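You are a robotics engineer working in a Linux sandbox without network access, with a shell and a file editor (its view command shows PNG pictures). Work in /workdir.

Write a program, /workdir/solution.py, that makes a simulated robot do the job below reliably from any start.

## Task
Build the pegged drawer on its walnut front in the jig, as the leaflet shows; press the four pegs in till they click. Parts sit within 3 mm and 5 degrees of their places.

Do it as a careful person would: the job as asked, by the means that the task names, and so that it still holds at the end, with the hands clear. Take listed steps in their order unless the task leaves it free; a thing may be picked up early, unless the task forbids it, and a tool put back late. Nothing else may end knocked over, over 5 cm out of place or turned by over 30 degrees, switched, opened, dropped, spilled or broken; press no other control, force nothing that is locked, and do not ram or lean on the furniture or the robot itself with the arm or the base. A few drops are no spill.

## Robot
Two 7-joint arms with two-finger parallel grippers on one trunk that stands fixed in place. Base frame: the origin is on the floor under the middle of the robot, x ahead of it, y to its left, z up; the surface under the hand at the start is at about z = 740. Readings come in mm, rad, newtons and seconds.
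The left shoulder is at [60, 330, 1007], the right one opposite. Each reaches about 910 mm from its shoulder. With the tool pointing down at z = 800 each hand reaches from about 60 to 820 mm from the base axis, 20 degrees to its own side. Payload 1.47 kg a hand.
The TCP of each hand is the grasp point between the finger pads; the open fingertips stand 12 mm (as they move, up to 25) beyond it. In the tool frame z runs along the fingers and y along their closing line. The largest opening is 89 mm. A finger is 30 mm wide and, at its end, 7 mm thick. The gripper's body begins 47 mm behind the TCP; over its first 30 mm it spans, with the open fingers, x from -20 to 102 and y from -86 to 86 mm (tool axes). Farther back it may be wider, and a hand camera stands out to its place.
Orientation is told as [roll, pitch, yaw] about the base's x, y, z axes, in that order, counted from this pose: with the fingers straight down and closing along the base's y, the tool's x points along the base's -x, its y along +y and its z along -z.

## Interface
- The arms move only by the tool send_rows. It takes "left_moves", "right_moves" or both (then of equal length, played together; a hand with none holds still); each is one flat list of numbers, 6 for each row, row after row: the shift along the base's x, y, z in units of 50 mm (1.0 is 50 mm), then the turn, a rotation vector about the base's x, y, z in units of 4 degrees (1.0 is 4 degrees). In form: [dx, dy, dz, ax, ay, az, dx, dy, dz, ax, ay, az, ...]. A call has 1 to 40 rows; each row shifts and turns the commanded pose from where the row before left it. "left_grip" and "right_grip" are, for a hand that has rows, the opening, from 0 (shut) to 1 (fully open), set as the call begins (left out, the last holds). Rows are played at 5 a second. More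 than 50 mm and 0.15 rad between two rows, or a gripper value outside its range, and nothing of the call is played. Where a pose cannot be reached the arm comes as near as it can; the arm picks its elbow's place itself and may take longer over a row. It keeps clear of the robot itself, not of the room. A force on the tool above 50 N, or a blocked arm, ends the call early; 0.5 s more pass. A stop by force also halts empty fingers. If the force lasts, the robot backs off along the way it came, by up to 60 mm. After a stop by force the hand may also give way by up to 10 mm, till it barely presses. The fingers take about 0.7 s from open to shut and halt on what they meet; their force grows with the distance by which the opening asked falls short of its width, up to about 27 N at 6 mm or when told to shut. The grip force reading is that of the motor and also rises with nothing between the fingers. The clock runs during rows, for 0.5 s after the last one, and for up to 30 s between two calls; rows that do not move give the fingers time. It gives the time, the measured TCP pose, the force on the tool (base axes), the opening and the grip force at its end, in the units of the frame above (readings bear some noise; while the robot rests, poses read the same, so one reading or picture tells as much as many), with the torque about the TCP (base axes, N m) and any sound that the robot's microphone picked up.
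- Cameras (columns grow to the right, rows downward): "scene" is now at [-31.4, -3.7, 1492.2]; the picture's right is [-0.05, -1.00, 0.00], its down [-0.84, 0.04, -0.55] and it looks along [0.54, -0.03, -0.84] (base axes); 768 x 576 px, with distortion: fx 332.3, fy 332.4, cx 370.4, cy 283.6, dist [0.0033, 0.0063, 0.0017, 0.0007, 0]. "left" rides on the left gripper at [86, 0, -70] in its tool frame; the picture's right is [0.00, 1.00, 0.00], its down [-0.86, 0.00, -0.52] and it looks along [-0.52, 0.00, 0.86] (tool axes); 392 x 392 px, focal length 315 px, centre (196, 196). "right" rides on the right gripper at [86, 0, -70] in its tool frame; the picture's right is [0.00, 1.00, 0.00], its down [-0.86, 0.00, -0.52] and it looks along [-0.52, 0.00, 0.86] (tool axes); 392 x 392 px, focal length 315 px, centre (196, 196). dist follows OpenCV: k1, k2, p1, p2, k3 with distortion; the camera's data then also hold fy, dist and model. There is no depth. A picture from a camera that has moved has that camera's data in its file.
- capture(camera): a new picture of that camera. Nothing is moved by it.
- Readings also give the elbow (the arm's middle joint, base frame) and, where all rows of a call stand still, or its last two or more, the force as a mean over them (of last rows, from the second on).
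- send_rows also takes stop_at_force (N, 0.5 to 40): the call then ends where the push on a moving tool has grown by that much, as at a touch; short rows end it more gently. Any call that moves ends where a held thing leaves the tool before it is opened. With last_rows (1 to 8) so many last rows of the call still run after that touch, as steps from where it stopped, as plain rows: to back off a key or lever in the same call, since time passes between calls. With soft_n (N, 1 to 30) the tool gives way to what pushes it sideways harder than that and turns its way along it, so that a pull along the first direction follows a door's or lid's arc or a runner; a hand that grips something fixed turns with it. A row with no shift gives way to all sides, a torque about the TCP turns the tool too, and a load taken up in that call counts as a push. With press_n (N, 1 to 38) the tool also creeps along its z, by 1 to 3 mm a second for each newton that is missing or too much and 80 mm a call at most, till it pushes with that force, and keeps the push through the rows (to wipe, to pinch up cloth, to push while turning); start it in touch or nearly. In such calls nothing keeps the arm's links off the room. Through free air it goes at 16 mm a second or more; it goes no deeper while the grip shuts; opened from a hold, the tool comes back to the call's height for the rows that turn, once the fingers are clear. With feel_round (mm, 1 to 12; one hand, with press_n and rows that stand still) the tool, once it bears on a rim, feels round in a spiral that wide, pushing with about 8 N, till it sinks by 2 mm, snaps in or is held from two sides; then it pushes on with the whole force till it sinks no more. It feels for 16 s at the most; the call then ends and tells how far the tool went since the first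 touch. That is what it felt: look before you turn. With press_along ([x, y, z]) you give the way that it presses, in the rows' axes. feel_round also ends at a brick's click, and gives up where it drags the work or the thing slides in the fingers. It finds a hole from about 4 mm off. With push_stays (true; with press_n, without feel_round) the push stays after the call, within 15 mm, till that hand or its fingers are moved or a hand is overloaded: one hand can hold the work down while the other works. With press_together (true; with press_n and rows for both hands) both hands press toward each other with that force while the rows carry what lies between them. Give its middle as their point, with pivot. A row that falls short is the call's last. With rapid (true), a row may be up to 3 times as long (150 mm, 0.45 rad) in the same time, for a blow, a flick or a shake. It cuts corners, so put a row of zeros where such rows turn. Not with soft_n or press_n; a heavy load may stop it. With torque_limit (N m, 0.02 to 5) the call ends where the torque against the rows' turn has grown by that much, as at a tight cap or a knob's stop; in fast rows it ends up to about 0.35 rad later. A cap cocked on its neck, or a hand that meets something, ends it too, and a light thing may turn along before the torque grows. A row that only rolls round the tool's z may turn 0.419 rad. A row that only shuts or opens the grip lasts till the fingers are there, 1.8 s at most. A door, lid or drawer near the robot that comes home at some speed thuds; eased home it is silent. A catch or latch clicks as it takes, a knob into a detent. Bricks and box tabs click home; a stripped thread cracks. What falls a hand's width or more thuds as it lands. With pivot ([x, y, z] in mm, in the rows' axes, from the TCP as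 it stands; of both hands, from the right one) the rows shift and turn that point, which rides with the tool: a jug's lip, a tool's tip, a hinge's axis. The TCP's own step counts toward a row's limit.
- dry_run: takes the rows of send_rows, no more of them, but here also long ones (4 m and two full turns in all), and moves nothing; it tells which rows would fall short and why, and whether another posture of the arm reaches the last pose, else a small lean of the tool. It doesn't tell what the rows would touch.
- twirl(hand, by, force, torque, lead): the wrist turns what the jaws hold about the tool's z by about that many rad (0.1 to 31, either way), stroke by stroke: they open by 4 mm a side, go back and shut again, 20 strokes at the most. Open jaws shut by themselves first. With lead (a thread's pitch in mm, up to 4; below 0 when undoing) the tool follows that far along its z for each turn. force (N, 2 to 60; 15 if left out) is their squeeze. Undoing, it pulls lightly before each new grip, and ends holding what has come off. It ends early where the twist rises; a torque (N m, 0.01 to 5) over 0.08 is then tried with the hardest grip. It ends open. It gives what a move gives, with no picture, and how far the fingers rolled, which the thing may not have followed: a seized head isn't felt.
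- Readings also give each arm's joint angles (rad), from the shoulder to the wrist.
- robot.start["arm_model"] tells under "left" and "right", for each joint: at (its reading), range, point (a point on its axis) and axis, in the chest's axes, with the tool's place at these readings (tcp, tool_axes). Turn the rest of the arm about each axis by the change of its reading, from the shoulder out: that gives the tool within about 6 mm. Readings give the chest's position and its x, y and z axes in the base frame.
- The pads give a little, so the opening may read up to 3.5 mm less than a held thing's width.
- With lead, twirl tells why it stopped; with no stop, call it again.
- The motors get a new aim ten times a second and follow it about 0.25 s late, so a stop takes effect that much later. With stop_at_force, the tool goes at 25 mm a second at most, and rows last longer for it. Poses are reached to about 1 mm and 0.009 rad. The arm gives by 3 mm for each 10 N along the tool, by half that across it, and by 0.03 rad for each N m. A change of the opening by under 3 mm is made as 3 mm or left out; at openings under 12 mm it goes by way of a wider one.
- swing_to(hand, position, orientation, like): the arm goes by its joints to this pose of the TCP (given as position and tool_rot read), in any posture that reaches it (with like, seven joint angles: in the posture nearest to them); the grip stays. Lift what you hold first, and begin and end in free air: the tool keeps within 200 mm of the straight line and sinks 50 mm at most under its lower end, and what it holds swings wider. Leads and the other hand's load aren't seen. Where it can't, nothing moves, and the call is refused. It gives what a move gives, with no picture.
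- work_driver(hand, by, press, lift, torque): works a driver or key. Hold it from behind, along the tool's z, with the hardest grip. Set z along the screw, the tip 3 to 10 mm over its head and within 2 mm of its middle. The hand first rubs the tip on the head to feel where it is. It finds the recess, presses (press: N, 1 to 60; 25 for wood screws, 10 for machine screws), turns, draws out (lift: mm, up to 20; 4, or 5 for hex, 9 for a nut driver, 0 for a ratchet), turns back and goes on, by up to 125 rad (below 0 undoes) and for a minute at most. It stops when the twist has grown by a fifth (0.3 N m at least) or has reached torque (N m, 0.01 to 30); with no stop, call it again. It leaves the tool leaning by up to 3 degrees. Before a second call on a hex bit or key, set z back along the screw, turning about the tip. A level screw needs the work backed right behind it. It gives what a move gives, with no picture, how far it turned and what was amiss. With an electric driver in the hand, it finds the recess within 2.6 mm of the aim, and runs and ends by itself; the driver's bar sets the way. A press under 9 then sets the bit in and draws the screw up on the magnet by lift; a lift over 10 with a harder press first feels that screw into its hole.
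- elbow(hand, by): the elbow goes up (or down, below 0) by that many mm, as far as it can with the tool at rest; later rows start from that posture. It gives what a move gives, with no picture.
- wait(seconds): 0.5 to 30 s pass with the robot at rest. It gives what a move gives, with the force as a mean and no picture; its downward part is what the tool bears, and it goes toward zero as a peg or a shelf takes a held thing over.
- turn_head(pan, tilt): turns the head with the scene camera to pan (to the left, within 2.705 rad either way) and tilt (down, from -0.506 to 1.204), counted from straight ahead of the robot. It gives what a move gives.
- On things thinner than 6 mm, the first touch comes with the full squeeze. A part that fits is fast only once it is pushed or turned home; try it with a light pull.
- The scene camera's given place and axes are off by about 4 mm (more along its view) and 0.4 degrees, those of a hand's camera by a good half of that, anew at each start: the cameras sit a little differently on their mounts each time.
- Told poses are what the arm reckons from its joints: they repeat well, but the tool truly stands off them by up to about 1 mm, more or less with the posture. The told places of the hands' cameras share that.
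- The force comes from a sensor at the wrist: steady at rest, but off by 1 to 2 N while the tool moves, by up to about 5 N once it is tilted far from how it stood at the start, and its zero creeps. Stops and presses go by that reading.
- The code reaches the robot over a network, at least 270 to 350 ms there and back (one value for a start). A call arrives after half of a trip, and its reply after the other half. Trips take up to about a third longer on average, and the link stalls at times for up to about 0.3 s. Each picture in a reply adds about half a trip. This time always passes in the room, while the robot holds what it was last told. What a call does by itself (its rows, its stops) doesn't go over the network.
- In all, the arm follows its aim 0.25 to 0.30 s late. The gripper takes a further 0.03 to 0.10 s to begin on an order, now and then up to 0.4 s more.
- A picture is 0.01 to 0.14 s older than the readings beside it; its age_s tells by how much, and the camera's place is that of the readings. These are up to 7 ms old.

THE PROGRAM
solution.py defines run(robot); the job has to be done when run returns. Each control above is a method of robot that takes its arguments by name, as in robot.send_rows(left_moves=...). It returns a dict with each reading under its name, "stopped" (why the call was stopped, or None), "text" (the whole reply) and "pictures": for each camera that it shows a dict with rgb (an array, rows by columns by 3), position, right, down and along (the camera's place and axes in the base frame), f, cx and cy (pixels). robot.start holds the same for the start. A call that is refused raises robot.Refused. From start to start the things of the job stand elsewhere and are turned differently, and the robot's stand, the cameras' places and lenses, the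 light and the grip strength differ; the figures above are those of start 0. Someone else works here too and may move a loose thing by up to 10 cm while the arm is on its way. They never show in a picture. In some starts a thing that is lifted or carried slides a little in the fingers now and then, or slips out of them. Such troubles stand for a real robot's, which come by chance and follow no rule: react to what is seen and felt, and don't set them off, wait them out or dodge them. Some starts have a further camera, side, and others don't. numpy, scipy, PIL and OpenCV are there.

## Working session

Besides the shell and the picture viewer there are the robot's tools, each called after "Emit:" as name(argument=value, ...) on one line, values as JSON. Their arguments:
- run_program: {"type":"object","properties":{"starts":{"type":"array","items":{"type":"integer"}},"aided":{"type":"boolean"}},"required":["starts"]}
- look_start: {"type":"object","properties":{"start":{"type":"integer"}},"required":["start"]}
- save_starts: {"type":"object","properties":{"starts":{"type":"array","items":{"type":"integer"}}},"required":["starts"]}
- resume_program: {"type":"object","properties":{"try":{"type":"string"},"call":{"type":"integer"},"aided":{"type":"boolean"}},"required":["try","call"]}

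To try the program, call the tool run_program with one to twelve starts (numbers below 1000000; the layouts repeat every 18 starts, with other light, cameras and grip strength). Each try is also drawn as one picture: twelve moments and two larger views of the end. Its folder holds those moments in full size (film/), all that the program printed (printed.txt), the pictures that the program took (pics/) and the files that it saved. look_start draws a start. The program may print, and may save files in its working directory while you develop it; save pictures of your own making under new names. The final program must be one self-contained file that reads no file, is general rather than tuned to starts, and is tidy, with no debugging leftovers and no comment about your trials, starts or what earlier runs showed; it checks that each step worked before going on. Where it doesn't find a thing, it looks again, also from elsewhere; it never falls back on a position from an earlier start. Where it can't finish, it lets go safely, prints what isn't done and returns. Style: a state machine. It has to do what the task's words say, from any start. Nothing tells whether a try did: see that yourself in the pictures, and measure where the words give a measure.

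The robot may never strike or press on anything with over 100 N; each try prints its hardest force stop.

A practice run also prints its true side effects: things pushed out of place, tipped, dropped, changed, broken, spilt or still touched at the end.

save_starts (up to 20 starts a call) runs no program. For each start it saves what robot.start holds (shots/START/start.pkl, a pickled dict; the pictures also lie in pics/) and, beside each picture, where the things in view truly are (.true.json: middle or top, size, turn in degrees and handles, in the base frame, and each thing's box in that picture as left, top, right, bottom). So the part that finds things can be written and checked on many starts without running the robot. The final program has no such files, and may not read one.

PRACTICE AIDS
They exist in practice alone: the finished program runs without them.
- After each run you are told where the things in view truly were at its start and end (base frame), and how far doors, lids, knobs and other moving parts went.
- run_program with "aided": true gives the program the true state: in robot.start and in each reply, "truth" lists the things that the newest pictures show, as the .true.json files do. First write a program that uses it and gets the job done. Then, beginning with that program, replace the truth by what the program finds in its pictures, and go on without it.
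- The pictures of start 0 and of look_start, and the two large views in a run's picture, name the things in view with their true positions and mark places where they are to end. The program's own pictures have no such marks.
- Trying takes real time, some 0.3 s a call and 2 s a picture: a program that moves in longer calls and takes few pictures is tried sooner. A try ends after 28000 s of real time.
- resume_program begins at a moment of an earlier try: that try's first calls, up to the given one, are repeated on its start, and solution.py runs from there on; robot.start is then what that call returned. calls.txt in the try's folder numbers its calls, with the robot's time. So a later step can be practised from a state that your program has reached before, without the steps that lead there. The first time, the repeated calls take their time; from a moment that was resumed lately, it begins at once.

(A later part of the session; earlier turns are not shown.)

```bash
cd /workdir; cat src/d_arm.py
```

```text
# ---------------------------------------------------------------- the arms

DOWN = np.diag([-1.0, 1.0, -1.0])
OPEN = 89.0
BEND, SIDEWAYS_GIVE = 0.18, 0.6     # about how far the fingertips go sideways for each newton along and across the tool


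class Dropped(Trouble):
    """The held part has left the fingers."""


def tool_at(point, yaw, tilt=(0, 0, 0)):
    """The tool pointing down with that yaw, then tilted by a rotation vector."""
    return Pose(point, turn(tilt) @ turn(yaw * Z) @ DOWN)


def tilt_and_yaw(pose):
    tilt = turn_between(-Z, pose.R[:, 2])
    return tilt, heading(turn(-tilt) @ -pose.R[:, 0])


def eased(length):
    """Shares of a move that starts and ends gently, with no step longer than 1 / length."""
    count = int(np.ceil(max(1.0, 1.57 * length if length > 1 else 1.0)))
    return (1 - np.cos(np.pi * np.arange(1, count + 1) / count)) / 2


@functools.lru_cache
def gripper_points(width):
    """Points that cover the gripper in the tool frame: close together on the fingers, a little outside the rest."""
    boxes = np.reshape(gripper_boxes(width), (-1, 3, 2)).transpose(0, 2, 1)
    return np.vstack([lattice(low, high, 8) if low[2] > -30 else lattice(low - 4, high + 4, 15) for low, high in boxes])


def clearance(points, bodies, radius=0.0):
    """The least distance from the points, or from balls about them, to the bodies."""
    return min((body.distance(points) - radius).min() for body in bodies)


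class Chain:
    """The kinematics of an arm."""

    def __init__(self, model, chest):
        self.rest = np.array(model['at'])
        self.limits = np.array(model['range'])
        self.points = chest(model['point'])
        self.axes = unit(np.array(model['axis']) @ chest.R.T)
        self.tool = chest @ Pose(model['tcp'], Rotation.from_matrix(np.array(model['tool_axes']).T).as_matrix())
        self.shoulder = self.points[0]
        self.length = norm(self.points[3] - self.shoulder) + norm(self.points[5] - self.points[3])

    def forward(self, joints):
        """The tool's pose and the joints' points and axes."""
        turns = Rotation.from_rotvec(self.axes * (joints - self.rest)[:, None]).as_matrix()
        R, p = np.eye(3), np.zeros(3)
        points, axes = np.empty((7, 3)), np.empty((7, 3))
        for i in range(7):
            points[i], axes[i] = R @ self.points[i] + p, R @ self.axes[i]
            R = R @ turns[i]
            p = points[i] - R @ self.points[i]
        return Pose(p, R) @ self.tool, points, axes

    def spare(self, goal):
        """Roughly how much farther the arm could stretch at this pose."""
        along = goal.R[:, 2]
        way = goal.p - 247 * along - self.shoulder
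        return self.length - np.hypot(way @ along, norm(np.cross(way, along)) - 76)

    def solve(self, goal, joints=None):
        """Joint angles for the pose, near the given ones or else with the elbow up; None if out of reach."""
        fresh = joints is None
        if self.spare(goal) < (8 if fresh else 0):
            return None
        if fresh:
            azimuth = np.radians(heading(goal.p - 247 * goal.R[:, 2] - self.shoulder))
            joints = np.array([azimuth * self.axes[0, 2], 0, 0, 1.5, 0, 1.4, 0])
            here = self.forward(joints)[0]
            joints[6] = np.radians(wrap(tilt_and_yaw(goal)[1] - tilt_and_yaw(here)[1])) * self.axes[6] @ -self.tool.R[:, 2]
        ease = np.array([1, 1, 0.15, 1, 1, 1, 1])
        for _ in range(25):
            pose, points, axes = self.forward(joints)
            shift, rotation = pose.way_to(goal)
            miss = np.concatenate([shift, 200 * np.radians(rotation)])
            if norm(miss) < 1:
                break
            slope = np.vstack([np.cross(axes, pose.p - points).T, 200 * axes.T])
            change = ease * (slope.T @ np.linalg.solve(slope * ease @ slope.T + 100 * np.eye(6), miss))
            joints = joints + change / max(1, abs(change).max() / 0.5)
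        else:
            return None
        if fresh:
            joints[6] = np.radians(wrap(np.degrees(joints[6])))
        within = (joints > self.limits[:, 0] + 0.08) & (joints < self.limits[:, 1] - 0.08)
        return joints if within.all() and joints[5] > 0.15 else None

    def strain(self, pose):
        """A cost for a pose that bends the arm to near its limits."""
        joints = self.solve(pose)
        if joints is None:
            return np.inf
        return 25 / self.spare(pose) + 3 * (abs(joints) - (9, 9, 0.5, 2.5, 1.2, 2.4, 2.5)).clip(0).sum() + 3 * max(0, 0.5 - joints[5])

    def links(self, joints):
        """The centres and radii of balls that cover the arm from the elbow to the gripper."""
        pose, points, _ = self.forward(joints)
        centres = np.vstack([np.linspace(points[3], points[5], 8), pose(np.outer((-180, -225, -270), Z))])
        return centres, np.array([60] * 8 + [48] * 3)


class Arm:
    """One arm with its gripper, its camera and the part that it holds."""

    def __init__(self, cell, name):
        self.cell, self.name = cell, name
        start = cell.reading
        self.chain = Chain(start['arm_model'][name], Pose(start['chest position'], np.array(start['chest axes']).T))
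        self.way = 1 if name == 'left' else -1
        self.home = tool_at(self.chain.shoulder + (90, 380 * self.way, 100), -100 * self.way)
        self.aim = self.pose()
        self.mount = Pose()
        self.view = View(start['pictures'][name])
        self.camera = self.aim.inverse() @ self.view.pose
        self.load = self.grasp = self.load_width = None
        self.yielding = False
        self.parked = self.bodies(self.home)[-5:]   # the upper arm, which stays near the table

    def read(self, key):
        return self.cell.reading[f'{self.name}_{key}']

    def pose(self):
        return Pose(self.read('position'), Rotation.from_euler('xyz', self.read('tool_rot')).as_matrix() @ DOWN)

    def joints(self):
        return np.array(self.read('joint angles'))

    def other(self):
        return self.cell.arms[self.cell.arms[0] is self]

    def hull(self, pose=None, width=None):
        """The gripper as bodies, the camera's housing last."""
        pose = pose or self.pose()
        return [Body(self.name, Block(box), pose) for box in gripper_boxes(self.read('width') if width is None else width)]

    def bodies(self, pose=None, width=None):
        """The gripper and the arm as bodies, as they stand or as they would stand at a pose."""
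        joints = self.joints() if pose is None else self.chain.solve(pose)
        centres, radii = self.chain.links(joints)
        upper = np.linspace(self.chain.shoulder, centres[0], 5)
        balls = zip([*centres, *upper], [*radii, *[75] * 5])
        return self.hull(pose, width) + [Body(self.name, Block(np.tile((-0.85 * r, 0.85 * r), 3)), Pose(c)) for c, r in balls]

    def obstacles(self):
        """All that this arm must not touch: the things on the table and the other arm."""
        return [body for body in self.cell.bodies() if body is not self.load] + self.cell.haze + self.other().bodies()

    def room(self, pose, width, obstacles, joints=None):
        """The clearance of the gripper and arm at a pose; negative if it is out of reach."""
        room = clearance(pose(gripper_points(width)), obstacles)
        joints = self.chain.solve(pose, joints) if room > -1 else None
        if joints is None:
            return -100.0
        centres, radii = self.chain.links(joints)
        return min(room, clearance(centres, obstacles, radii) + 10)

    def rows(self, poses):
        """The rows that lead along the poses, rounded as the robot rounds them, and the pose at their end."""
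        aim, rows = self.aim, []
        for pose in poses:
            shift, rotation = aim.way_to(pose)
            shift, rotation = np.round(shift, 1), np.degrees(np.round(np.radians(rotation), 3))
            rows += [float(value) for value in (*shift / 50, *rotation / 4)]
            aim = aim.turned(rotation) + shift
        return {f'{self.name}_moves': rows}, aim

    def send(self, poses, width=None, **options):
        """Play the poses as rows; tells whether the call was stopped."""
        if width is not None:
            options[f'{self.name}_grip'] = float(np.clip(width / OPEN, 0, 1))
        for first in range(0, len(poses), 40):
            rows, end = self.rows(poses[first:first + 40])
            self.cell.reading = self.cell.robot.send_rows(**rows, **options)
            stopped = self.cell.reading['stopped']
            self.aim = self.pose() if stopped else end
            if stopped:
                break
        note('send', self, stopped)
        if self.load is not None:
            self.load.pose = self.pose() @ self.grasp
            if self.read('width') < self.load_width - 2.5 or 'left the tool' in (stopped or ''):
                part, self.load = self.load, None
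                raise Dropped(f'the {part.name} slipped out of the fingers')
        return bool(stopped)

    def carrying(self, pose):
        """The tool pose that gives the load this pose."""
        return pose @ self.grasp.inverse()

    def open(self, width):
        self.load = None
        self.send([self.aim] * 2, width)

    def shut(self):
        """Shut the fingers and tell the opening at which they halt."""
        self.send([self.aim] * 3, 0)
        self.load_width = self.read('width')
        return self.load_width

    def hold(self, part):
        self.load, self.grasp = part, self.pose().inverse() @ part.pose

    def straight(self, goal, step):
        shift, rotation = self.aim.way_to(goal)
        return [self.aim.blend(goal, share) for share in eased(max(norm(shift) / step, norm(rotation) / min(step / 2, 7)))]

    def arrive(self, goal):
        """Check that the tool has come to the goal, and make up for a small miss."""
        if not self.pose().near(goal, 2, 0.8):
            self.aim = self.pose()
            if not self.aim.near(goal, 15, 6) or self.send(self.straight(goal, 5)) or not self.pose().near(goal, 3, 1.5):
                self.aim = self.pose()
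                raise Trouble(f'the {self.name} hand did not reach its place')

    def line(self, goal, step=15, width=None):
        """Go straight to the goal through free air."""
        if self.send(self.straight(goal, step), width):
            raise Trouble(f'the {self.name} hand was stopped on its way')
        self.arrive(goal)

    def settle(self, goal):
        """Come down onto a near goal in free air. The arm ignores tiny steps, so the last ones are large."""
        self.send(self.straight(goal + 5 * Z, 5) + [goal + 5 * Z, goal + 2.5 * Z, goal])
        self.aim = self.aim.blend(self.pose(), 0.35)

    def steps(self, goal, step=2.5):
        """Poses at even steps to the goal."""
        shift, rotation = self.aim.way_to(goal)
        count = max(1, int(max(norm(shift) / step, norm(rotation))))
        return [self.aim.blend(goal, (k + 1) / count) for k in range(count)]

    def feel(self, goal, force, step=2.5):
        """Go straight to the goal at a crawl; tells whether something was touched on the way."""
        return self.send(self.steps(goal, step), stop_at_force=force)

    def feel_round(self, radius, force):
        """Press down and feel in a spiral for a hole."""
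        self.send([self.aim] * 2, press_n=force, press_along=[0, 0, -1], feel_round=radius)
        note('felt', self.cell.reading['stopped'])
        self.aim = self.pose()

    def press(self, contact, forces, goal):
        """Press a point of the tool down toward the goal, with each force in turn, till a snap is heard or it is there.

        Tells whether it snapped. The arm bends outward under the load; each stage steers against that,
        so as not to drag the work along.
        """
        start, unloaded = self.pose()(contact), np.array(self.read('wrist_force'))
        aside, guess = (goal - start) * (1, 1, 0), BEND * level(heading(start - self.chain.shoulder))
        aside *= norm(aside) > 1.5
        bend, steered = guess, np.zeros(3)

        def stage(force):
            nonlocal bend, steered
            self.send([self.aim + share * (aside - bend * force - steered) for share in (0.3, 0.6, 0.85, 1, 1)],
                      press_n=float(force), press_along=[0, 0, -1])
            steered, load = aside - bend * force, self.read('wrist_force') - unloaded
            drift = (self.pose()(contact) - start - steered - SIDEWAYS_GIVE * load) * (1, 1, 0)
            bend = (drift * load[2] + guess * 25) / (load[2] ** 2 + 25)
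            note('press', force, self.pose()(contact) - start, load, bend, self.pose()(contact)[2] - goal[2], self.cell.reading.get('heard'))
            return self.cell.reading.get('heard') is not None

        for force in forces:
            snapped = stage(force)
            if snapped or self.pose()(contact)[2] < goal[2]:
                break
        for force in np.arange(force - 8, 2, -8):
            stage(force)
        stage(2)
        return snapped

    def leg(self, a, b, winding, curved, step):
        """Poses from a to b; winding adds whole turns of yaw, and a curved leg goes round the shoulder."""
        (tilt_a, yaw_a), (tilt_b, yaw_b) = tilt_and_yaw(a), tilt_and_yaw(b)
        yaw = wrap(yaw_b - yaw_a) + 360 * winding
        out_a, out_b = a.p - self.chain.shoulder, b.p - self.chain.shoulder
        swing = wrap(heading(out_b) - heading(out_a)) if curved else 0.0
        out_b = turn(-swing * Z) @ out_b
        length = norm(out_b - out_a) + np.radians(abs(swing)) * max(norm(out_a), norm(out_b))
        return [tool_at(self.chain.shoulder + turn(share * swing * Z) @ (out_a + share * (out_b - out_a)),
                        yaw_a + share * yaw, tilt_a + share * (tilt_b - tilt_a))
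                for share in eased(max(length / step, (abs(yaw) + norm(tilt_b - tilt_a)) / 8))]

    def raised(self, pose, height):
        """The pose lifted to that height and drawn toward the shoulder as far as the reach demands."""
        pose = pose + max(0.0, height - pose.p[2]) * Z
        for _ in range(30):
            if self.chain.spare(pose) < 15:
                pose = pose - 10 * level(heading(pose.p - self.chain.shoulder))
        return pose

    def clear(self, postures, poses, surface, margins):
        """Whether the tool's surface points and the links keep the two margins that each body has."""
        centres, radii = (np.concatenate(part) for part in zip(*map(self.chain.links, postures)))
        trail = np.array([pose(surface) for pose in poses])
        trail = np.concatenate([trail, (trail[1:] + trail[:-1]) / 2])
        middles, size = trail.mean(1), norm(surface - surface.mean(0)).max()
        return all(clearance(centres, [body], radii) >= link_margin
                   and body.distance(trail[body.distance(middles) < size + margin]).min(initial=np.inf) >= margin
                   for body, (margin, link_margin) in margins.items())

    def passable(self, joints, poses, surface, margins):
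        """Whether the arm can follow the poses from that posture on and touches nothing on the way."""
        postures = [joints]
        for pose in poses:
            postures.append(self.chain.solve(pose, postures[-1]))
            if postures[-1] is None or abs(postures[-1] - postures[-2]).max() > 0.6:
                return False
        return self.clear(postures, poses, surface, margins)

    def surface(self, width=None):
        """Points on the gripper and on what it holds, in the tool frame."""
        points = gripper_points(self.read('width') if width is None else width)
        if self.load is None:
            return points
        return np.vstack([points, self.grasp(self.load.shape.skin(12))])

    def way_out(self, pose, joints, surface, margins):
        """The nearest pose beside the given one by way of which the tool gets up into the open."""
        for reach, way in [(0, 0), *itertools.product((25, 50, 90, 140), range(0, 360, 30))]:
            aside = pose + reach * raised_direction(way, 15)
            poses = self.leg(pose, aside, 0, False, 20) + self.leg(aside, self.raised(aside, 1040), 0, False, 30)
            if self.passable(joints, poses, surface, margins):
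                return aside
        return pose

    def detours(self, start, goal, ways_out):
        """Lists of poses to pass between start and goal: none, over the top, out sideways and over, then at random."""
        top = max(start.p[2], goal.p[2])
        heights = [top, top + 40] + [height for height in (980, 1040, 1100, 1170) if height > top + 60]
        yield []
        for height in heights:
            yield [self.raised(start, height), self.raised(goal, height)]
        first, last = ways_out
        for height in heights:
            yield [first, self.raised(first, height), self.raised(last, height), last]
        chance = np.random.default_rng(0)
        for _ in range(30):
            via = start.blend(goal, chance.random()).turned(chance.normal(0, (12, 12, 40))) + chance.normal((0, 0, 60), 70)
            first, last = (chance.choice([pose @ Pose(-reach * Z), pose + reach * Z])
                           for pose, reach in zip((start, goal), chance.uniform(0, 120, 2)))
            yield [first, self.raised(via, TABLE + 100), last]

    def margins(self, ends, surface, share):
        """For each obstacle, the margins of the tool and of the links on a way between two (pose, posture) ends."""
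        margins = {}
        for body in self.obstacles():
            tool, links = zip(*((clearance(pose(surface), [body]), clearance(centres, [body], radii))
                                for pose, joints in ends for centres, radii in [self.chain.links(joints)]))
            margin = min(10 if self.load is None else 18, tool[0] - 1.5, max(tool[1] - 1.5, -3))
            margins[body] = min(margin, share * margin) - 2 * (1 - share), min(0, links[0] - 10, max(links[1] - 10, -20))
        return margins

    def routes(self, start, goal, surface):
        """Paths from start to goal that keep clear of everything, the simplest and the widest first."""
        posture = self.chain.solve(goal)
        ends = (start, self.joints()), (goal, self.joints() if posture is None else posture)
        if clearance(goal(surface), self.other().bodies()) < 10:
            return
        for share in (1, 0.5):
            margins = self.margins(ends, surface, share)
            for vias in self.detours(start, goal, (self.way_out(*end, surface, margins) for end in ends)):
                marks, main = [start, *vias, goal], len(vias) // 2
                for curved, winding in itertools.product((False, True), (0, 1, -1)) if len(vias) != 3 else [(False, 0)]:
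                    poses = [pose for k, (a, b) in enumerate(zip(marks, marks[1:])) if k == main or not a.near(b, 0.1, 0.1)
                             for pose in self.leg(a, b, winding * (k == main), curved and k == main, 40 if self.load is None else 22)]
                    if self.passable(self.joints(), [start] + poses, surface, margins):
                        yield poses

    def glide(self, goal, width=None):
        """Go to the goal by rows, along a clear path that the robot confirms to be in reach."""
        if not self.pose().near(self.aim, 2, 0.8):
            self.aim = self.pose()
        for poses in itertools.islice(self.routes(self.aim, goal, self.surface(width)), 4):
            rows, _ = self.rows(poses[::-(len(poses) // 40 + 1)][::-1])
            if 'fall short' not in self.cell.robot.dry_run(**rows)['text']:
                if self.send(poses, width):
                    raise Trouble(f'the {self.name} hand was stopped on its way')
                return self.arrive(goal)
            note('dry run refused', self.name)
        if self.other().make_way():
            return self.glide(goal, width)
        note('stuck', self, goal)
        raise Trouble(f'the {self.name} hand has no clear way')

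    def aloft(self, pose, joints):
        """A pose above the given one from which the arm can swing over everything on the table, and its posture."""
        (tilt, yaw), obstacles = tilt_and_yaw(pose), self.obstacles()
        for aside, twist in itertools.product((0, 70, 140), (0, 25, -25, 50, -50, 80, -80)):
            above = self.raised(tool_at(pose.p + aside * self.way * Y, yaw + twist, tilt * min(1, 30 / max(norm(tilt), 1))), 1070)
            posture = self.chain.solve(above, joints)
            if posture is not None and abs(posture[6]) < 2.75 and self.room(above, self.read('width'), obstacles, joints) > 16:
                return above, posture
        return pose, joints

    def swing(self, goal, joints):
        """Go by the joints to a pose and posture, if the way is clear; tells whether it was."""
        postures = np.linspace(self.joints(), joints, 30)
        if not self.clear(postures, [self.chain.forward(q)[0] for q in postures], self.surface(), dict.fromkeys(self.obstacles(), (15, 0))):
            return False
        try:
            self.cell.reading = self.cell.robot.swing_to(
                hand=self.name, position=goal.p.tolist(), like=joints.tolist(),
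                orientation=Rotation.from_matrix(goal.R @ DOWN).as_euler('xyz').tolist())
        except self.cell.robot.Refused:
            return False
        self.aim = self.pose()
        note('swing', self, self.cell.reading['stopped'])
        return True

    def travel(self, goal, width=None):
        """Go to the goal by a clear way. Rows let the elbow sag, so an empty hand swings over long distances."""
        joints = self.chain.solve(goal)
        if joints is None:
            raise Trouble(f'the place is out of the {self.name} hand\'s reach')
        far = (abs(joints - self.joints()) > (0.45, 9, 0.45, 9, 1.2, 9, 2.2)).any() and not self.pose().near(goal, 100, 45)
        if far and self.load is None:
            if self.pose().p[2] < 1060:
                self.glide(self.aloft(self.pose(), self.joints())[0])
            if not self.swing(*self.aloft(goal, joints)) and self.other().make_way():
                self.swing(*self.aloft(goal, joints))
        if width is not None or not self.pose().near(goal, 2, 1):
            self.glide(goal, width)
        sag = self.chain.forward(joints)[1][3, 2] - self.chain.forward(self.joints())[1][3, 2]
        if sag > 6 and abs(self.joints()[2] - joints[2]) > 0.45:
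            self.cell.reading = self.cell.robot.elbow(hand=self.name, by=float(sag))
            note('swing', self, 'elbow %.0f' % sag)
            self.arrive(goal)

    def park(self):
        self.yielding = True
        try:
            self.travel(self.home)
        finally:
            self.yielding = False

    def make_way(self):
        """Park an idle hand for the sake of the other one; tells whether it moved."""
        if self.load or self.yielding or self.pose().near(self.home, 5, 5):
            return False
        note('makes way', self.name)
        self.park()
        return True

    def sight(self, pose, marks, screens):
        """The share of the marks that the camera sees from a tool pose, with the fingers open."""
        camera = pose @ self.camera
        local = camera.local(marks)
        framed = abs(local[:, :2]).max(1) < 0.56 * local[:, 2]
        return np.sum(in_sight(marks[framed], camera.p, screens + self.hull(pose, OPEN)[:-2])) / len(marks)

    def viewpoint(self, target, distance, cost, avoid=(), marks=None):
        """The tool pose of least cost(pose, direction to the camera) from which the camera sees the marks about a target.

        It keeps clear of the bodies in avoid too.
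        """
        obstacles = self.obstacles() + list(avoid)
        marks = np.array([target] if marks is None else marks)
        screens = [body for body in obstacles if body.distance(target) > -1 and body.name != 'path']
        tilts = [np.zeros(3)] + [size * level(way) for size in (15, 30, 45, 60, 72) for way in range(0, 360, 30)]
        options = []
        for tilt, yaw, farther in itertools.product(tilts, range(0, 360, 20), (1, 1.2, 1.5, 1.9)):
            pose = tool_at((0, 0, 0), yaw, tilt)
            pose = pose + (target - (pose @ self.camera)(np.array((0, -0.1, 1)) * distance * farther))
            if self.chain.spare(pose) > 12:
                options.append((cost(pose, unit(pose(self.camera.p) - target)) + norm(tilt) / 45 + 4 * (farther - 1), pose))
        best, least = None, np.inf
        for price, pose in sorted(options, key=lambda option: option[0])[:1500]:
            if price < least:
                price += self.chain.strain(pose)
            if price < least:
                share = self.sight(pose, marks, screens)
                price += 4 * (1 - share)
                if share >= 0.4 and price < least and self.room(pose, OPEN, obstacles) > 20:
                    best, least = pose, price
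        if best is None:
            raise Trouble(f'the {self.name} hand cannot get a view')
        return best

    def look(self):
        picture = self.cell.robot.capture(camera=self.name)['pictures'][self.name]
        note('picture', self.name, picture, self.cell)
        last, self.view = self.view, View(picture, self.mount, self.hull()[:-1] + self.other().bodies())
        if last and last.told.near(self.view.told, 70, 8):
            self.view.place(self.view.told, last.slack)
        return self.view
```

```bash
cd /workdir; cat src/e_cell.py
```

```text
# ---------------------------------------------------------------- what is on the table

# How far a body may be off along and about its axes, by how it is supported.
FIXED = np.array([0.01, 0.01, 0.01, 0.001, 0.001, 0.001])
LYING = np.array([3, 3, 0.7, 0.2, 0.2, 2])
STANDING = np.array([1, 1, 0.5, 1, 0.6, 0.7])
HELD = np.array([3, 1, 3, 0.4, 2.5, 0.4])


def from_direction(wanted):
    """A viewpoint cost that prefers the camera in that direction from its target."""
    return lambda pose, direction: angle_between(direction, wanted) / 15


class Cell:
    """The robot and what is known of the things before it. A body whose pose is None has not been found."""

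    def __init__(self, robot):
        self.robot, self.reading = robot, robot.start
        self.arms = [Arm(self, 'left'), Arm(self, 'right')]
        self.head_mount = self.extent = None
        self.table = Body('table', Block((-500, 1500, -1200, 1200, -1000, TABLE)), Pose())
        self.columns = [Body('arm base', Block((-85, 85, -85, 85, -270, 0)), Pose(arm.chain.shoulder)) for arm in self.arms]
        self.front = Body('front', FRONT)
        self.sides = {way: Body(f'{name} side', SIDES[way]) for way, name in ((1, 'left'), (-1, 'right'))}
        self.back, self.bottom = Body('back', BACK), Body('bottom', BOTTOM)
        self.pegs = [Body('peg', PEG) for _ in range(4)]
        self.side_stand, self.bottom_stand = Body('side stand', SIDE_STAND), Body('bottom stand', BOTTOM_STAND)
        self.rack, self.leaflet = Body('rack', RACK), Body('leaflet', LEAFLET)
        self.haze = []      # room that the arms keep out of while a part in it is not yet measured

    def parts(self):
        return [*self.sides.values(), self.back, self.bottom, *self.pegs]

    def jig(self):
        return [Body('jig', shape, self.front.pose @ Pose(-30 * Z)) for shape in (JIG, *JIG_BARS)]

    def bodies(self):
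        bodies = [self.table, *self.columns, self.front, self.side_stand, self.bottom_stand, self.rack, self.leaflet, *self.parts()]
        if self.front.pose:
            bodies += self.jig()
        if self.extent is not None:
            bodies.append(Body('rail', RAIL, Pose((self.extent[1, 0], self.extent[:, 1].mean(), TABLE))))
        if self.leaflet.pose:
            bodies.append(Body('prop', LEAFLET_PROP, self.leaflet.pose @ LEAFLET_LEAN.inverse()))
        return [body for body in bodies if body.pose]

    def things(self, but=()):
        """The bodies that stand on the table."""
        return [body for body in self.bodies() if body is not self.table and body not in but]

    def nearest_arms(self, point):
        return sorted(self.arms, key=lambda arm: norm(point - arm.chain.shoulder))

    def head_view(self, pan=0.0, tilt=0.98):
        """A picture of the head camera, with both arms out of its way."""
        for arm in self.arms:
            arm.park()
        if norm(np.subtract(self.reading['head pan, tilt'], (pan, tilt))) > 0.02:
            self.reading = self.robot.turn_head(pan=pan, tilt=tilt)
        picture = self.robot.capture(camera='scene')['pictures']['scene']
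        note('picture', 'scene', picture, self)
        return View(picture, self.head_mount, [body for arm in self.arms for body in arm.bodies()])

    def hand_view(self, target, distance, direction, arm=None, marks=None):
        """A picture of the target from about that direction, by the given or else the nearer hand."""
        for arm in [arm] if arm else self.nearest_arms(target):
            if norm((arm.other().pose().p - target)[:2]) < 350:
                arm.other().park()
            try:
                pose = arm.viewpoint(target, distance, from_direction(direction), marks=marks)
            except Trouble:
                continue
            arm.travel(pose, OPEN)
            return arm.look()
        raise Trouble('neither hand can get a view')

    def look_round(self, target, distance):
        """Pictures of the target by both hands, each from its own side."""
        views = []
        for arm in self.arms:
            try:
                arm.travel(arm.viewpoint(target, distance, from_direction(raised_direction(130 * arm.way, 45))), OPEN)
                views.append(arm.look())
            except Trouble:
                arm.park()
        return views

    def on_table(self, points, margin=0):
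        return ((points[:, :2] > self.extent[0] + margin) & (points[:, :2] < self.extent[1] - margin)).all()

    def refit(self, views, body, slack, yaw_slack=4.0, play=LYING, riders=()):
        """Fit a body that has at most shifted and turned on its support; tells how well the pictures agree."""
        others = self.things()
        step = max(norm(view.pose.p - body.middle()) for view in views) / 250
        yaw_step = np.degrees(step / body.size() * 2.5)
        centre = body.middle()
        search(views, [body, *riders], others, Pose(centre), {0: (slack, step), 1: (slack, step), 5: (yaw_slack, yaw_step)})
        foot = np.append(body.middle()[:2], body.corners()[:, 2].min())
        adjust(views, {body: (Pose(foot, self.front.pose.R), play)}, others, (3, 2, 1.5, 1.5))
        share, count = agreement(views, body, others)
        note('fitted', self, views)
        note('refit', body.name, body.pose, share, count)
        return share if count >= 15 else 0.0

    def credible(self, views, part, least):
        """Whether the pictures show the part's colour, and that share of its edges, where it is thought to be."""
        others = self.things([part])
        (share, count), (own, other) = agreement(views, part, others), colouring(views, part, others)
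        note('credible', part.name, share, count, own, other)
        coloured = own > 0.25 and other < 0.3 if part.shape is PEG else own > 0.3 and other < 0.12
        return count >= 15 and share > least and coloured

    def refit_lying(self, views, part, slack):
        play = LYING * (1, 1, 1, 1, 1, 250 / part.size())
        self.refit(views, part, slack, 140 * slack / part.size(), play)
        search(views, [part], self.things(), part.pose, {part.long_axis(): (part.size() / 3.5, 1)}, np.full(6, 0.0005))
        return self.refit(views, part, 1, 140 / part.size(), play)

    def view_stand(self, stand):
        """A close picture of a fixture, which is fitted again with the parts that stand in it."""
        height, distance, elevation = {self.side_stand: (112, 270, 55), self.bottom_stand: (115, 320, 45), self.rack: (30, 200, 60)}[stand]
        view = self.hand_view(stand.pose(height * Z), distance, raised_direction(180, elevation))
        before = stand.pose
        riders = [(part, before.inverse() @ part.pose) for part in self.parts()
                  if part.pose and part.upright() and stand.distance(part.pose((0, 0, part.shape.low[2] + 5))) < 0]
        if stand.rest:
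            stand.pose = stand.rest
        else:
            share = self.refit([view], stand, 18, play=LYING * (1, 1, 0.1, 0.1, 0.1, 1), riders=[part for part, _ in riders])
            stand.pose, stand.rest = stand.pose if share > 0.45 else before, stand.pose if share > 0.7 else None
        for part, place in riders:
            part.pose = stand.pose @ place
        return view

    def view_rack(self, pegs, slots):
        """Put the pegs, as far as they go, in those of the rack's slots in which a peg is seen."""
        for peg in pegs:
            peg.pose = None
        view = self.view_stand(self.rack)
        poses = [self.rack.pose @ slot for slot in slots]
        for peg, pose in zip(pegs, [pose for pose in poses if colouring([view], Body('peg', PEG, pose), self.things())[0] > 0.4]):
            peg.pose = pose

    def views_of_table(self, near):
        """A picture of the head camera, then close ones of the whole table, first where the head does not see it."""
        view = self.head_view()
        yield view
        unseen = grid(self.extent[0] + 20, self.extent[1] - 20, 25)
        unseen = unseen[np.all([body.distance(unseen) > 3 for body in self.things()], axis=0)]
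        worth = np.where(view.shows(unseen + 5 * Z, self.things()), 0.1, 1) / (150 + norm(unseen - near)) ** 2 + (norm(unseen - near) < 35)
        neighbours = norm(unseen[:, None] - unseen) < 150
        for _ in range(16):
            if not worth.any():
                return
            patch = neighbours[(neighbours @ worth).argmax()] & (worth > 0)
            middle = np.average(unseen[patch], 0, worth[patch])
            try:
                view = self.hand_view(middle, 380, Z, marks=unseen[patch] + 5 * Z)
            except Trouble:
                worth[patch] = 0
                continue
            worth[view.shows(unseen + 5 * Z, self.things()) | (norm(unseen - middle) < 40)] = 0
            yield view

    def strays(self, view, part):
        """What the view shows of the part's colour on the table that no known thing accounts for."""
        mat = Block((*(self.extent + [[12], [-12]]).T.ravel(), TABLE - 1, TABLE), colour='mat')
        return Strays(view, part.shape.colour, [Body('mat', mat, Pose()), *self.things([part])])

    def fit_loose(self, views, part, lead):
        """Fit a part that is roughly known, whichever way round it lies; tells whether one way round has that lead over the others."""
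        others, size, fits = self.things([part]), part.size(), []
        least = 0.55 if part.shape is PEG else 0.62 if len(views) > 1 else 0.8
        for pose, free in itertools.product(flips(part), (False, True)[:len(views)]):
            part.pose = pose
            if free:
                frame, slew = Pose(part.middle(), pose.R), np.where(np.arange(3) == part.long_axis(), 6, 400 / size)
                search(views, [part], others, frame, {axis: (4, 1) for axis in range(3)})
                adjust(views, {part: (frame, np.append((3, 3, 3), slew))}, others, (5, 4, 3, 2, 1.5, 1.5))
            else:
                part.pose = rested(part)
                self.refit_lying(views, part, size / 40 + 4)
            if clearance(part.skin(), others) > (-30 if free else -5) and self.credible(views, part, least):
                fits.append((support(views, part, others) * (0.9 if free else 1), part.pose))
        note('lies', part.name, [round(fit[0]) for fit in fits])
        if not fits:
            return False
        best, part.pose = max(fits, key=lambda fit: fit[0])
        note('fitted', self, views)
        note('lies', part.pose)
        return all(best >= lead * merit or pose.near(part.pose, np.inf, 120) for merit, pose in fits)

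    def examine(self, part, strays, point):
        """Look from several sides at what may be the part, till it is clear how it lies; tells whether it is."""
        seen, size = [strays], part.size()
        for azimuth, elevation, lead in ((180, 90, 1.15), (120, 50, 1.15), (240, 50, 1.1), (0, 60, 1)):
            self.haze = [Body('haze', Block((-size / 2, size / 2) * 2 + (-size, size * 0.75)), Pose(point))]
            part.pose = None
            try:
                view = self.hand_view(point, 170 + 0.6 * size, raised_direction(azimuth, elevation))
            except Trouble:
                continue
            finally:
                self.haze = []
            seen.append(self.strays(view, part))
            if len(seen) == 2 and view.shows(point[None] + 5 * Z, self.things()) and not len(seen[1].toward(point, size + 40)):
                break
            part.pose = cover(seen, part.shape, point, self.bodies())
            point = part.middle()
            if self.fit_loose([strays.view for strays in seen[1:]], part, lead):
                return True
        part.pose = None
        return False

    def locate(self, part):
        """Find a part that lies loose, on the table or on other things."""
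        near, part.pose, ruled_out = (part.pose or self.front.pose).p, None, []
        for view in self.views_of_table(near):
            strays = self.strays(view, part)
            for point in strays.blobs(part.shape)[:3]:
                if all(norm(point - other) > part.size() / 3 for other in ruled_out):
                    note('blob', part.name, point)
                    if self.examine(part, strays, point):
                        return
                    ruled_out.append(point)
        raise Trouble(f'cannot find the {part.name}')

    def survey(self):
        """Find the jig, the stands with their parts, the rack and the leaflet with the head camera."""
        found = {}
        for pan, tilt in ((0, 0.98), (0.4, 1.05), (-0.4, 1.05)):
            view = self.head_view(pan, tilt)
            self.extent = table_extent(view) if self.extent is None else self.extent
            for name in LOOKS:
                if name not in found:
                    known = [Body(other, shape, pose @ place) for other, pose in found.items() for shape, place, _ in LOOKS[other]]
                    yaws, step = (span(30, 6), 12) if name == 'leaflet' else (span(15, 5), 5)
                    pose, score = spot(view, LOOKS[name], yaws, grid(*self.extent, step), known)
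                    note('spot', name, pose, score)
                    if score > 0.6:
                        found[name] = pose
            if len(found) == 5:
                break
        missing = {'jig', 'bottom stand', 'side stand', 'rack'} - set(found)
        if missing:
            raise Trouble(f'cannot find the {" or the ".join(sorted(missing))}')
        self.front.pose = found['jig'] @ Pose(30 * Z)
        self.side_stand.pose, self.bottom_stand.pose, self.rack.pose = found['side stand'], found['bottom stand'], found['rack']
        self.bottom.pose = self.bottom_stand.pose @ BOTTOM_SLOT
        for way, side in self.sides.items():
            side.pose = self.side_stand.pose @ SIDE_SLOTS[way]
        if 'leaflet' in found:
            self.leaflet.pose = found['leaflet'] @ LEAFLET_LEAN
            self.refit([view], self.leaflet, 70, 10)

    def calibrate(self):
        """Measure the front with each hand from several sides; that also shows how the hands' cameras sit."""
        rough, poses, pictures = self.front.pose, [], []
        for arm in self.arms:
            views, azimuth = [], heading(rough.p - arm.chain.shoulder)
            for yaw, slant in zip(azimuth + arm.way * np.array([50, 140, 220, 300]), (30, 5, 40, 5)):
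                def cost(pose, direction):
                    return abs(wrap(tilt_and_yaw(pose)[1] - yaw)) / 20 + abs(angle_between(direction, Z) - slant) / 10
                arm.travel(arm.viewpoint(self.front.pose.p, 250, cost), OPEN)
                views.append(arm.look())
            arm.mount = arm.mount @ calibrate(views, self.front, self.things([self.front]))
            share, _ = agreement(views, self.front, self.things())
            note('calibrated', arm.name, self.front.pose, arm.mount, share)
            if share < 0.65:
                arm.mount, self.front.pose = Pose(), rough
                raise Trouble(f'the {arm.name} camera does not show the front clearly')
            poses.append(self.front.pose)
            pictures.append(views)
            arm.park()
        middle = poses[0].blend(poses[1], 0.5)
        self.front.pose = placed(middle.p, heading(middle.R[:, 0]))
        for arm, views in zip(self.arms, pictures):
            arm.mount = arm.mount @ adjust(views, {self.front: (self.front.pose, FIXED)}, self.things(), mount_play=MOUNT_PLAY)

    def align_head(self):
        """Find from the measured jig how the head camera sits, and correct what was found with it."""
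        self.head_mount = None
        view = self.head_view()
        told, seen = view.pose, [Body('front', FRONT, self.front.pose), *self.jig()]
        search([view], seen, [], self.front.pose, {0: (26, 1.3), 1: (26, 1.3)})
        error = self.front.pose.p - seen[0].pose.p
        view.place(told + error)
        adjust([view], {body: (body.pose, FIXED) for body in [self.front, *self.jig()]}, (), (2, 1.5, 1.5), MOUNT_PLAY)
        self.head_mount = told.inverse() @ view.pose
        note('head', self.head_mount)
        self.extent = table_extent(view)
        for body in (self.side_stand, self.bottom_stand, self.rack, self.leaflet, *self.parts()):
            body.pose = body.pose and body.pose + error
        if self.leaflet.pose:
            self.refit([view], self.leaflet, 20, 3)

    def measure(self, arm, partners, watcher, focus, slid):
        """Fit the held part and the parts that it is to join, in the pictures of its hand and of the watching one.

        Where the part may have slid in the fingers, or is not seen where it was, it is searched for first.
        """
        part, tool, others, size = arm.load, arm.pose(), self.things(), arm.load.size()
        views = [arm.look()] + ([watcher.look()] if watcher else [])
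        for body in partners:
            body.pose = body.rest or body.pose
        freedom = {body: (body.pose, FIXED if body is self.front else STANDING * 0.6) for body in partners}
        grip, closing = tool @ Pose(15 * Z), tool.R[:, 1]
        upright = Pose(grip.p, np.array([unit(np.cross(closing, Z)), closing, unit(Z - closing[2] * closing)]).T)
        far = {0: (size / 2.5, 2), 2: (size / 4, 2), 4: (1200 / size + 9, 180 / size)}
        near = {0: (max(5, size / 20), 1), 2: (size / 11, 1), 4: (600 / size + 3, 100 / size)}
        fine = {0: (2, 0.5), 2: (4, 0.5)}

        def fit(drop, searches):
            part.pose = tool @ arm.grasp - drop * Z
            for ranges in searches:
                search(views, [part], others, upright, ranges, np.array([0.006, 0, 0.002, 0, 0.003, 0]) * (ranges is near))
                adjust(views, {part: (grip, HELD), **freedom}, others, (3, 2, 1.5, 1.5), focus=focus)
            return support(views, part, others) - abs(drop) / 8, part.pose

        for searches in ([{}], [near, fine], [far, near, fine])[slid:]:
            if near in searches:
                adjust(views, freedom, others, (4, 3, 2))
            drops = (0, 4, 8, 12, -4) if part.shape is PEG and near in searches else (0,)
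            _, part.pose = max((fit(drop, searches) for drop in drops), key=lambda result: result[0])
            if len(drops) > 1:
                adjust(views, {part: (grip, HELD), **freedom}, others, (1.5, 1.5), focus=focus)
            note('fitted', self, views)
            note('measure', part.name, part.pose, len(searches), 'in hand moved', (tool @ arm.grasp).inverse() @ part.pose)
            if self.credible(views, part, 0.45 if part.shape is PEG else 0.57):
                return arm.hold(part)
        part.pose = tool @ arm.grasp
        raise Trouble(f'cannot see how the {part.name} sits in the fingers')
```

```bash
cd /workdir; sed -n 1,330p src/f_job.py
```

```text
# ---------------------------------------------------------------- fitting the parts

class Grip:
    """A hold on a part. In the given frame the pads hold a point, the tool leans about its closing line,
    and the fingers' lowest corners reach that far below the point."""

    def __init__(self, cost, point, reach, yaw, lean, thickness, gap=10, frame=Pose()):
        pose = tool_at((0, 0, 0), yaw, lean * level(yaw + 90))
        across, _, along = -pose.R[2]
        inset = min(FINGER, reach / max(abs(across), 1e-6)) / 2
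        pad = (np.sign(across) * (FINGER / 2 - inset), 0, fingertip(thickness) - (reach - inset * abs(across)) / along)
        self.pose = frame @ (pose + (point - pose(pad)))
        self.cost, self.thickness, self.opening = cost, thickness, thickness + 2 * gap


def slant(tool):
    """A cost for not pointing straight down."""
    tilt = angle_between(tool.R[:, 2], -Z)
    return tilt / 45 + (tilt / 45) ** 2 if tilt < 58 else np.inf


DITHER = [(0, 0), (0, 0), (0, 0), (1, 1), (-1, -1), (-1, 1), (1, -1), (2, 0), (-2, 0), (0, 2), (0, -2), (0, 0)]


class Fitting:
    """The work of putting one part in its place."""

    lift = approach = None      # how far the part is lifted; from how far the fingers come
    hover = 30                  # how far over its place the part is first held
    spins = (0 * Z,)            # the turns that leave the part as it is
    lies = ()                   # the turns after which it can rest on the table
    holds = (0,)                # where along its length, from its middle, it may be held when it lies; the best first
    tips = ()                   # the turns from which it topples back, when it is let go on an edge
    gap = 9                     # how far the open fingers stand off it
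    margin = 2                  # how far they keep off other things; this grows when they are blocked
    wobble = STANDING           # how far the part may be off where it stands
    heights = (0,)              # about how far over its place it may stick, and still be pressed home
    leans = 0                   # how far it may then lean
    loose = np.inf              # from this height on it is only caught on a rim, and can be lifted off

    def __init__(self, cell, part):
        self.cell, self.part = cell, part
        self.arm = self.grip = self.origin = self.watcher = self.post = None
        self.done = False
        self.setbacks = 0
        self.tried = []         # an arm, a tool pose with which it has been at the part, and a cost for doing so again

    def reluctance(self, arm, tool):
        return sum(cost for other, pose, cost in self.tried if other is arm and tool.near(pose, 25, 35))

    def go_to(self, tool, approach, opening):
        """Bring the hand to the pose from which it approaches the part. If it cannot get there, that way is not tried again."""
        self.tried.append([self.arm, tool, np.inf])
        self.arm.travel(approach, opening)
        self.tried[-1][-1] = 4

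    def burden(self, arm, poses, opening, limit, margin=0):
        """A cost for holding the tool at the poses, or infinity if it is impossible or above the limit."""
        if min(map(arm.chain.spare, poses)) < 12:
            return np.inf
        obstacles = self.cell.things([self.part]) + arm.other().parked + [Body('table', self.cell.table.shape, Pose((1 - margin) * Z))]
        room, strain = np.inf, 0.0
        for pose in poses:
            room = min(room, arm.room(pose, opening, obstacles) - margin)
            strain = max(strain, arm.chain.strain(pose) if room > -0.5 else np.inf)
            if strain >= limit:
                return np.inf
        return strain + 2 / (room + 1)

    def plan(self, places=None):
        """Choose the hand and the grip that can take the part and bring it to the places; tells whether there is one."""
        part, screens = self.part, self.cell.things([self.part])
        spins, places = [Pose(R=turn(spin)) for spin in self.spins], places or self.places()
        best, least, skin = None, np.inf, part.skin()
        options = [(grip.cost + slant(part.pose @ grip.pose) + min(slant(places[0] @ spin @ grip.pose) for spin in spins), grip)
                   for grip in self.grips()]
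        options = [(cost + norm(part.pose.p - arm.chain.shoulder) / 150 + self.reluctance(arm, part.pose @ grip.pose), arm, grip)
                   for cost, grip in options if cost < np.inf for arm in self.cell.arms]
        for cost, arm, grip in sorted(options, key=lambda option: option[0]):
            if cost >= least:
                break
            tool = part.pose @ grip.pose
            poses = [tool @ Pose(-share * self.approach * Z) for share in (0, 0.4, 1)] + [tool + self.lift * Z]
            cost += self.burden(arm, poses, grip.opening, least - cost, self.margin)
            if cost < least:
                cost += 5 * max(0, 0.5 - arm.sight(poses[2], skin[norm(skin - tool.p) < 70], screens))
            for spin in spins if cost < least else ():
                tools = [place @ spin @ grip.pose for place in places]
                total = cost + norm(tool.way_to(tools[0])[1]) / 360
                total += self.burden(arm, tools, grip.opening, least - total) if slant(tools[0]) < np.inf else np.inf
                if total < least:
                    best, least = (arm, grip, spin), total
        if best:
            self.arm, self.grip, spin = best
            part.pose, self.grip.pose = part.pose @ spin.inverse(), spin @ self.grip.pose
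            note('plan', part.name, self.arm.name, least, self.grip.pose)
        return bool(best)

    def grips(self):
        """Grips across the part, from any face that is not turned down."""
        shape, pose, grips = self.part.shape, self.part.pose, []
        for along, up, way in itertools.product(range(3), range(3), (1, -1)):
            axes = np.eye(3)[along], np.cross(way * np.eye(3)[up], np.eye(3)[along]), way * np.eye(3)[up]
            length, width, height = abs(np.array(axes)) @ (shape.high - shape.low)
            if along != up and width < 75 and way * pose.R[2, up] > -0.3:
                frame, reach = Pose((shape.low + shape.high) / 2, np.array(axes).T), min(height / 2, 15)
                holds = self.holds if length > 100 else (0,)
                grips += [Grip(abs(hold - holds[0]) / 15 + 1 - way * pose.R[2, up], (hold, 0, height / 2 - reach), reach - 1.2,
                               yaw, lean, width, self.gap, frame)
                          for hold in holds for yaw in (0, 180) for lean in span(60, 7.5)]
        return [grip for grip in grips if slant(pose @ grip.pose) < np.inf
                and shape.distance(grip.pose(gripper_points(grip.opening))).min() > 4]

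    def resting_places(self):
        """Free poses on the table from which the part can be taken for fitting."""
        cell, part = self.cell, self.part
        others, spots = cell.things([part]), grid(cell.extent[0] + 40, cell.extent[1] - 40, 25)
        free = np.min([body.distance(spots + 5 * Z) for body in others], axis=0)
        costs = norm(spots - part.pose.p) / 400 + norm(spots - cell.front.pose.p) / 200 + 8 * np.exp(-free / (30 + part.size() / 2))
        for _ in range(7):
            spot = spots[costs.argmin()]
            costs[norm(spots - spot) < 140] = np.inf
            for lie, yaw in itertools.product([part.pose.R, *map(turn, self.lies)], (0, 90, -90, 180, 45, -45, 135, -135)):
                laid = Body(part.name, part.shape, placed(spot, yaw) @ Pose(R=lie))
                laid.pose = rested(laid) + (spot - laid.middle()) * (1, 1, 0)
                if cell.on_table(laid.skin(), 12) and clearance(laid.skin(), others) > 15:
                    now, part.pose = part.pose, laid.pose
                    handy, part.pose = self.plan(), now
                    if handy:
                        yield laid

    def plan_shift(self):
        """Plan to lay the part down where it can be taken for fitting, or else to let it topple there; returns that pose, or None."""
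        places = self.resting_places() if self.plan([self.part.pose]) else []
        for tips, places in zip(([0 * Z], self.tips), itertools.tee(places)):
            for laid in places:
                for target in (tipped(laid, tip) for tip in tips):
                    if self.plan([target, target + self.lift * Z]):
                        return target
        return None

    def escapes(self):
        """The headings along which the part can slide to where it lies more freely, each with a cost and a length."""
        cell, others, skin = self.cell, self.cell.things([self.part]), self.part.pose(self.part.shape.skin(5))
        lengths = np.arange(0, 300, 6)
        for way in range(0, 360, 10):
            trail = skin + lengths[:, None, None] * level(way)
            low, high = (np.min([body.distance(trail + height * Z).min(1) for body in others], axis=0) for height in (0, 120))
            free = np.cumprod((low > min(low[0], 3) - 1.5 - np.minimum(lengths / 20, 2.5)) & [cell.on_table(points, 25) for points in trail])
            costs = np.where(free * (lengths > 25), 60 / (low.clip(0) + 5) + 150 / (high.clip(0) + 15) + lengths / 40, np.inf)
            if costs.min() < np.inf:
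                yield way, costs.min(), min(lengths[costs.argmin()], 50 + self.part.size() / 4)

    def nudge(self):
        """Push the part along the table with shut fingers, away from what keeps them from gripping it."""
        cell, part, options = self.cell, self.part, []
        skin = part.pose(part.shape.skin(3))
        floor = skin[:, 2].min()
        tilts = [0 * Z] + [size * level(way) for size in (18, 35) for way in range(0, 360, 90)]
        for way, cost, length in self.escapes():
            frame = placed(np.append(part.middle()[:2], floor + 1.5), way)
            ahead, across, _ = frame.local(skin[skin[:, 2] < floor + 15]).T
            for twist, tilt, aside in itertools.product((0, 90, 180, 270), tilts, (0, 4, -4, 10, -10)):
                tool = tool_at((0, 0, 0), twist, tilt)
                points = tool(gripper_points(0))
                tip = points[points[:, 2] < points[:, 2].min() + 6]
                met = abs(across - aside) < np.ptp(tip[:, 1]) / 2
                if met.any():
                    reach = points[points[:, 2] < tip[:, 2].min() + 14, 0].max()
                    tool = frame @ (tool + (ahead[met].min() - 4 - reach, aside - tip[:, 1].mean(), -tip[:, 2].min()))
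                    poses = [tool + 30 * Z] + [tool + share * (length + 4) * level(way) for share in np.linspace(0, 1, 7)]
                    price = cost + abs(aside) / 8 + 20 / np.ptp(tip[:, 1]) + norm(tilt) / 20
                    options += [(price + norm(tool.p - arm.chain.shoulder) / 150 + self.reluctance(arm, tool), arm, poses) for arm in cell.arms]
        self.arm, (above, start, *_, end) = self.easiest(options, f'neither hand can get at the {part.name} as it lies')
        self.go_to(start, above, 0)
        if not self.arm.feel(start, 4, 4) or self.arm.pose().near(start, 2.5, 2):
            self.arm.feel(end, 8, 4)
        self.arm.line(self.arm.aim + 30 * Z + 3 * unit(start.p - end.p), 8)

    def easiest(self, options, excuse):
        """Of options (cost, arm, poses) for shut fingers, the arm and the poses of the best that is possible."""
        best, least = None, np.inf
        for cost, arm, poses in sorted(options, key=lambda option: option[0]):
            if cost < least:
                cost += self.burden(arm, poses, 0, least - cost)
            if cost < least:
                best, least = (arm, poses), cost
        if best is None:
            raise Trouble(excuse)
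        return best

    def watch(self):
        """Put the other hand where its camera sees the joint while the part is brought to it."""
        other, (points, cost, distance) = self.arm.other(), self.sight()
        if self.watcher is other and other.pose().near(self.post, 3, 2):
            return
        poses = self.places() + ([] if self.arm.load else [self.part.pose + self.lift * Z])
        ahead = [body for pose in poses for body in self.arm.bodies(pose @ self.grip.pose, self.grip.opening)]
        ahead += [Body('path', self.part.shape, pose) for pose in poses]
        marks = np.vstack([point + 12 * np.vstack([np.eye(3), -np.eye(3)[:2]]) + 3 * Z for point in points])
        self.watcher = None
        try:
            self.post = other.viewpoint(np.mean(points, axis=0), distance, cost, ahead, marks)
            other.travel(self.post, OPEN)
            self.watcher = other
        except Trouble as trouble:
            note('no watcher', trouble)
            other.park()

    def confirm(self, view):
        """Fit the part again where it waits to be taken; tells whether it is there, as far as the view can show that."""
        cell, part, before = self.cell, self.part, self.part.pose
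        if len(outline(view, part, cell.things())[0]) < 25:
            return True
        if part.upright() and part.shape is not BACK:
            cell.refit([view], part, 3, 1, self.wobble)
        else:
            cell.refit_lying([view], part, 4)
        return part.pose.near(before, 8, 12) and cell.credible([view], part, 0.45 if part.shape is PEG else 0.62)

    def find_in_stand(self, stand, slot):
        """Look for the part in its stand, and else all over the table."""
        last, self.part.pose = self.part.pose, stand.pose @ slot
        if not (last and last.near(self.part.pose, 90, 180) and self.confirm(self.cell.view_stand(stand))):
            self.part.pose = last
            self.cell.locate(self.part)

    def seen_in_place(self, views, heights):
        """Whether the views show the part in its place, or stuck at about one of the heights over it."""
        cell, part, last, fits = self.cell, self.part, self.part.pose, []
        for height in heights if views else ():
            part.pose = self.place() + height * Z
            if len(heights) > 1:
                search(views, [part], cell.things(), self.rim(), {2: (2 + heights[1] / 2, 0.7), 3: (self.leans, 3), 4: (self.leans, 3)})
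            freedom = {body: (body.pose, FIXED if body is cell.front else STANDING) for body in [part, *self.partners()]}
            adjust(views, freedom, cell.things())
            above = np.clip(part.pose.p[2] - self.place().p[2], 0, 1.15 * heights[-1])
            if part.pose.near(self.place() + above * Z, 2.5, 3 + self.leans * (above > 14)) and cell.credible(views, part, 0.5):
                fits.append((support(views, part, cell.things()), part.pose))
        part.pose = max(fits, key=lambda fit: fit[0])[1] if fits else last
        note('fitted', cell, views)
        note('in place', part.name, [round(fit[0]) for fit in fits], self.place().inverse() @ part.pose)
        return bool(fits)

    def look_at_place(self):
        """Pictures of the part's place, from beyond where the part may stick out of it."""
        part, last = self.part, self.part.pose
        part.pose = self.place() + self.heights[-1] * Z
        try:
            return self.cell.look_round(self.place()((part.shape.high[2] - 2) * Z), 150 + 0.6 * part.size())
        finally:
            part.pose = last

    def found_in_place(self):
        """Look whether a part that has left the fingers near its place has gone in there."""
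        last = self.part.pose
        near = self.origin and last and norm((last.p - self.place().p)[:2]) < 40
        return bool(near) and self.seen_in_place(self.look_at_place(), self.heights)

    def caught(self):
        return self.part.pose.p[2] > self.place().p[2] + self.loose

    def take(self):
        """Grip the part as planned, after a last look at it from just above, and lift it."""
        arm, part, grip = self.arm, self.part, self.grip
        approach = grip.pose @ Pose(-self.approach * Z)
        self.go_to(part.pose @ grip.pose, part.pose @ approach, grip.opening)
        if not self.confirm(arm.look()):
            raise Trouble(f'the {part.name} is not where it was')
        self.origin, goal = part.pose, part.pose @ grip.pose
        arm.line(part.pose @ approach)
        blocked = arm.feel(goal, 6, 4) and not arm.pose().near(goal, 2.5, 2)
        if blocked or not -3.5 < arm.shut() - grip.thickness < max(1.7, grip.thickness / 10):
            self.margin = min(self.margin + 2 * blocked, 4)
            self.let_go()
            raise Trouble(f'the fingers missed the {part.name}')
        tool = arm.pose()
        part.pose = tool @ Pose((goal.local(tool.p) * (-1, 0, -1))) @ grip.pose.inverse()
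        arm.hold(part)
        arm.line(tool + self.lift * Z, 8)

    def measure(self, key, slid=False):
        """See how the part sits in the fingers, most exactly near its key point."""
        self.cell.measure(self.arm, self.partners(), self.watcher, self.part.pose(key), slid)

    def bring(self, pose, key):
        """Carry the part over the pose given by the function, see how it hangs, and come down to just above."""
        arm = self.arm
        arm.travel(arm.carrying(pose() + (self.hover + 15 * bool(self.setbacks)) * Z))
        self.watch()
        self.measure(key, slid=True)
        if norm((self.part.pose(key) - pose()(key))[:2]) > 4:
            arm.line(arm.carrying(pose() + 0.6 * self.hover * Z), 8)
        arm.settle(arm.carrying(pose() + 4 * Z))
        self.measure(key)

    def enter(self, pose, key, depth, dither=(0.3, 0.3)):
        """Lower the key point by depth below the pose where it meets the rim; if it catches, lift, aim anew and retry."""
        arm = self.arm
        for offset in DITHER:
            shift = self.cell.front.pose.R @ np.append(np.multiply(offset, dither), 0)
            arm.settle(arm.carrying(pose() + shift + 2.5 * Z))
            arm.send(arm.steps(arm.carrying(pose() + shift - depth * Z)))
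            self.measure(key)
            miss = self.part.pose(key) - pose()(key)
            note('enter', self.part.name, miss, arm.read('wrist_force'))
            if miss[2] < -0.55 * depth:
                return
            arm.send(arm.steps(arm.aim + (depth + 2.5) * Z))
            self.measure(key)
        raise Trouble(f'the {self.part.name} does not go in')

    def let_go(self):
        arm = self.arm
        arm.open(self.grip.opening)
        arm.line(arm.pose() @ Pose(-self.approach * Z), 10)

    def put_down(self, pose):
        """Set the held part down softly at that pose and let go; draw well back from one that is to topple."""
        arm = self.arm
        arm.travel(arm.carrying(pose + self.lift * Z))
        arm.feel(arm.carrying(pose - 2 * Z), 4)
        self.let_go()
        if not pose.near(rested(self.part), np.inf, 10 + 200 / self.part.size()):
            arm.glide(arm.aim @ Pose(-self.part.size() / 2 * Z))

    def push(self, forces):
        """Press the part's top down with shut fingers; tells whether it snapped home or got there."""
```

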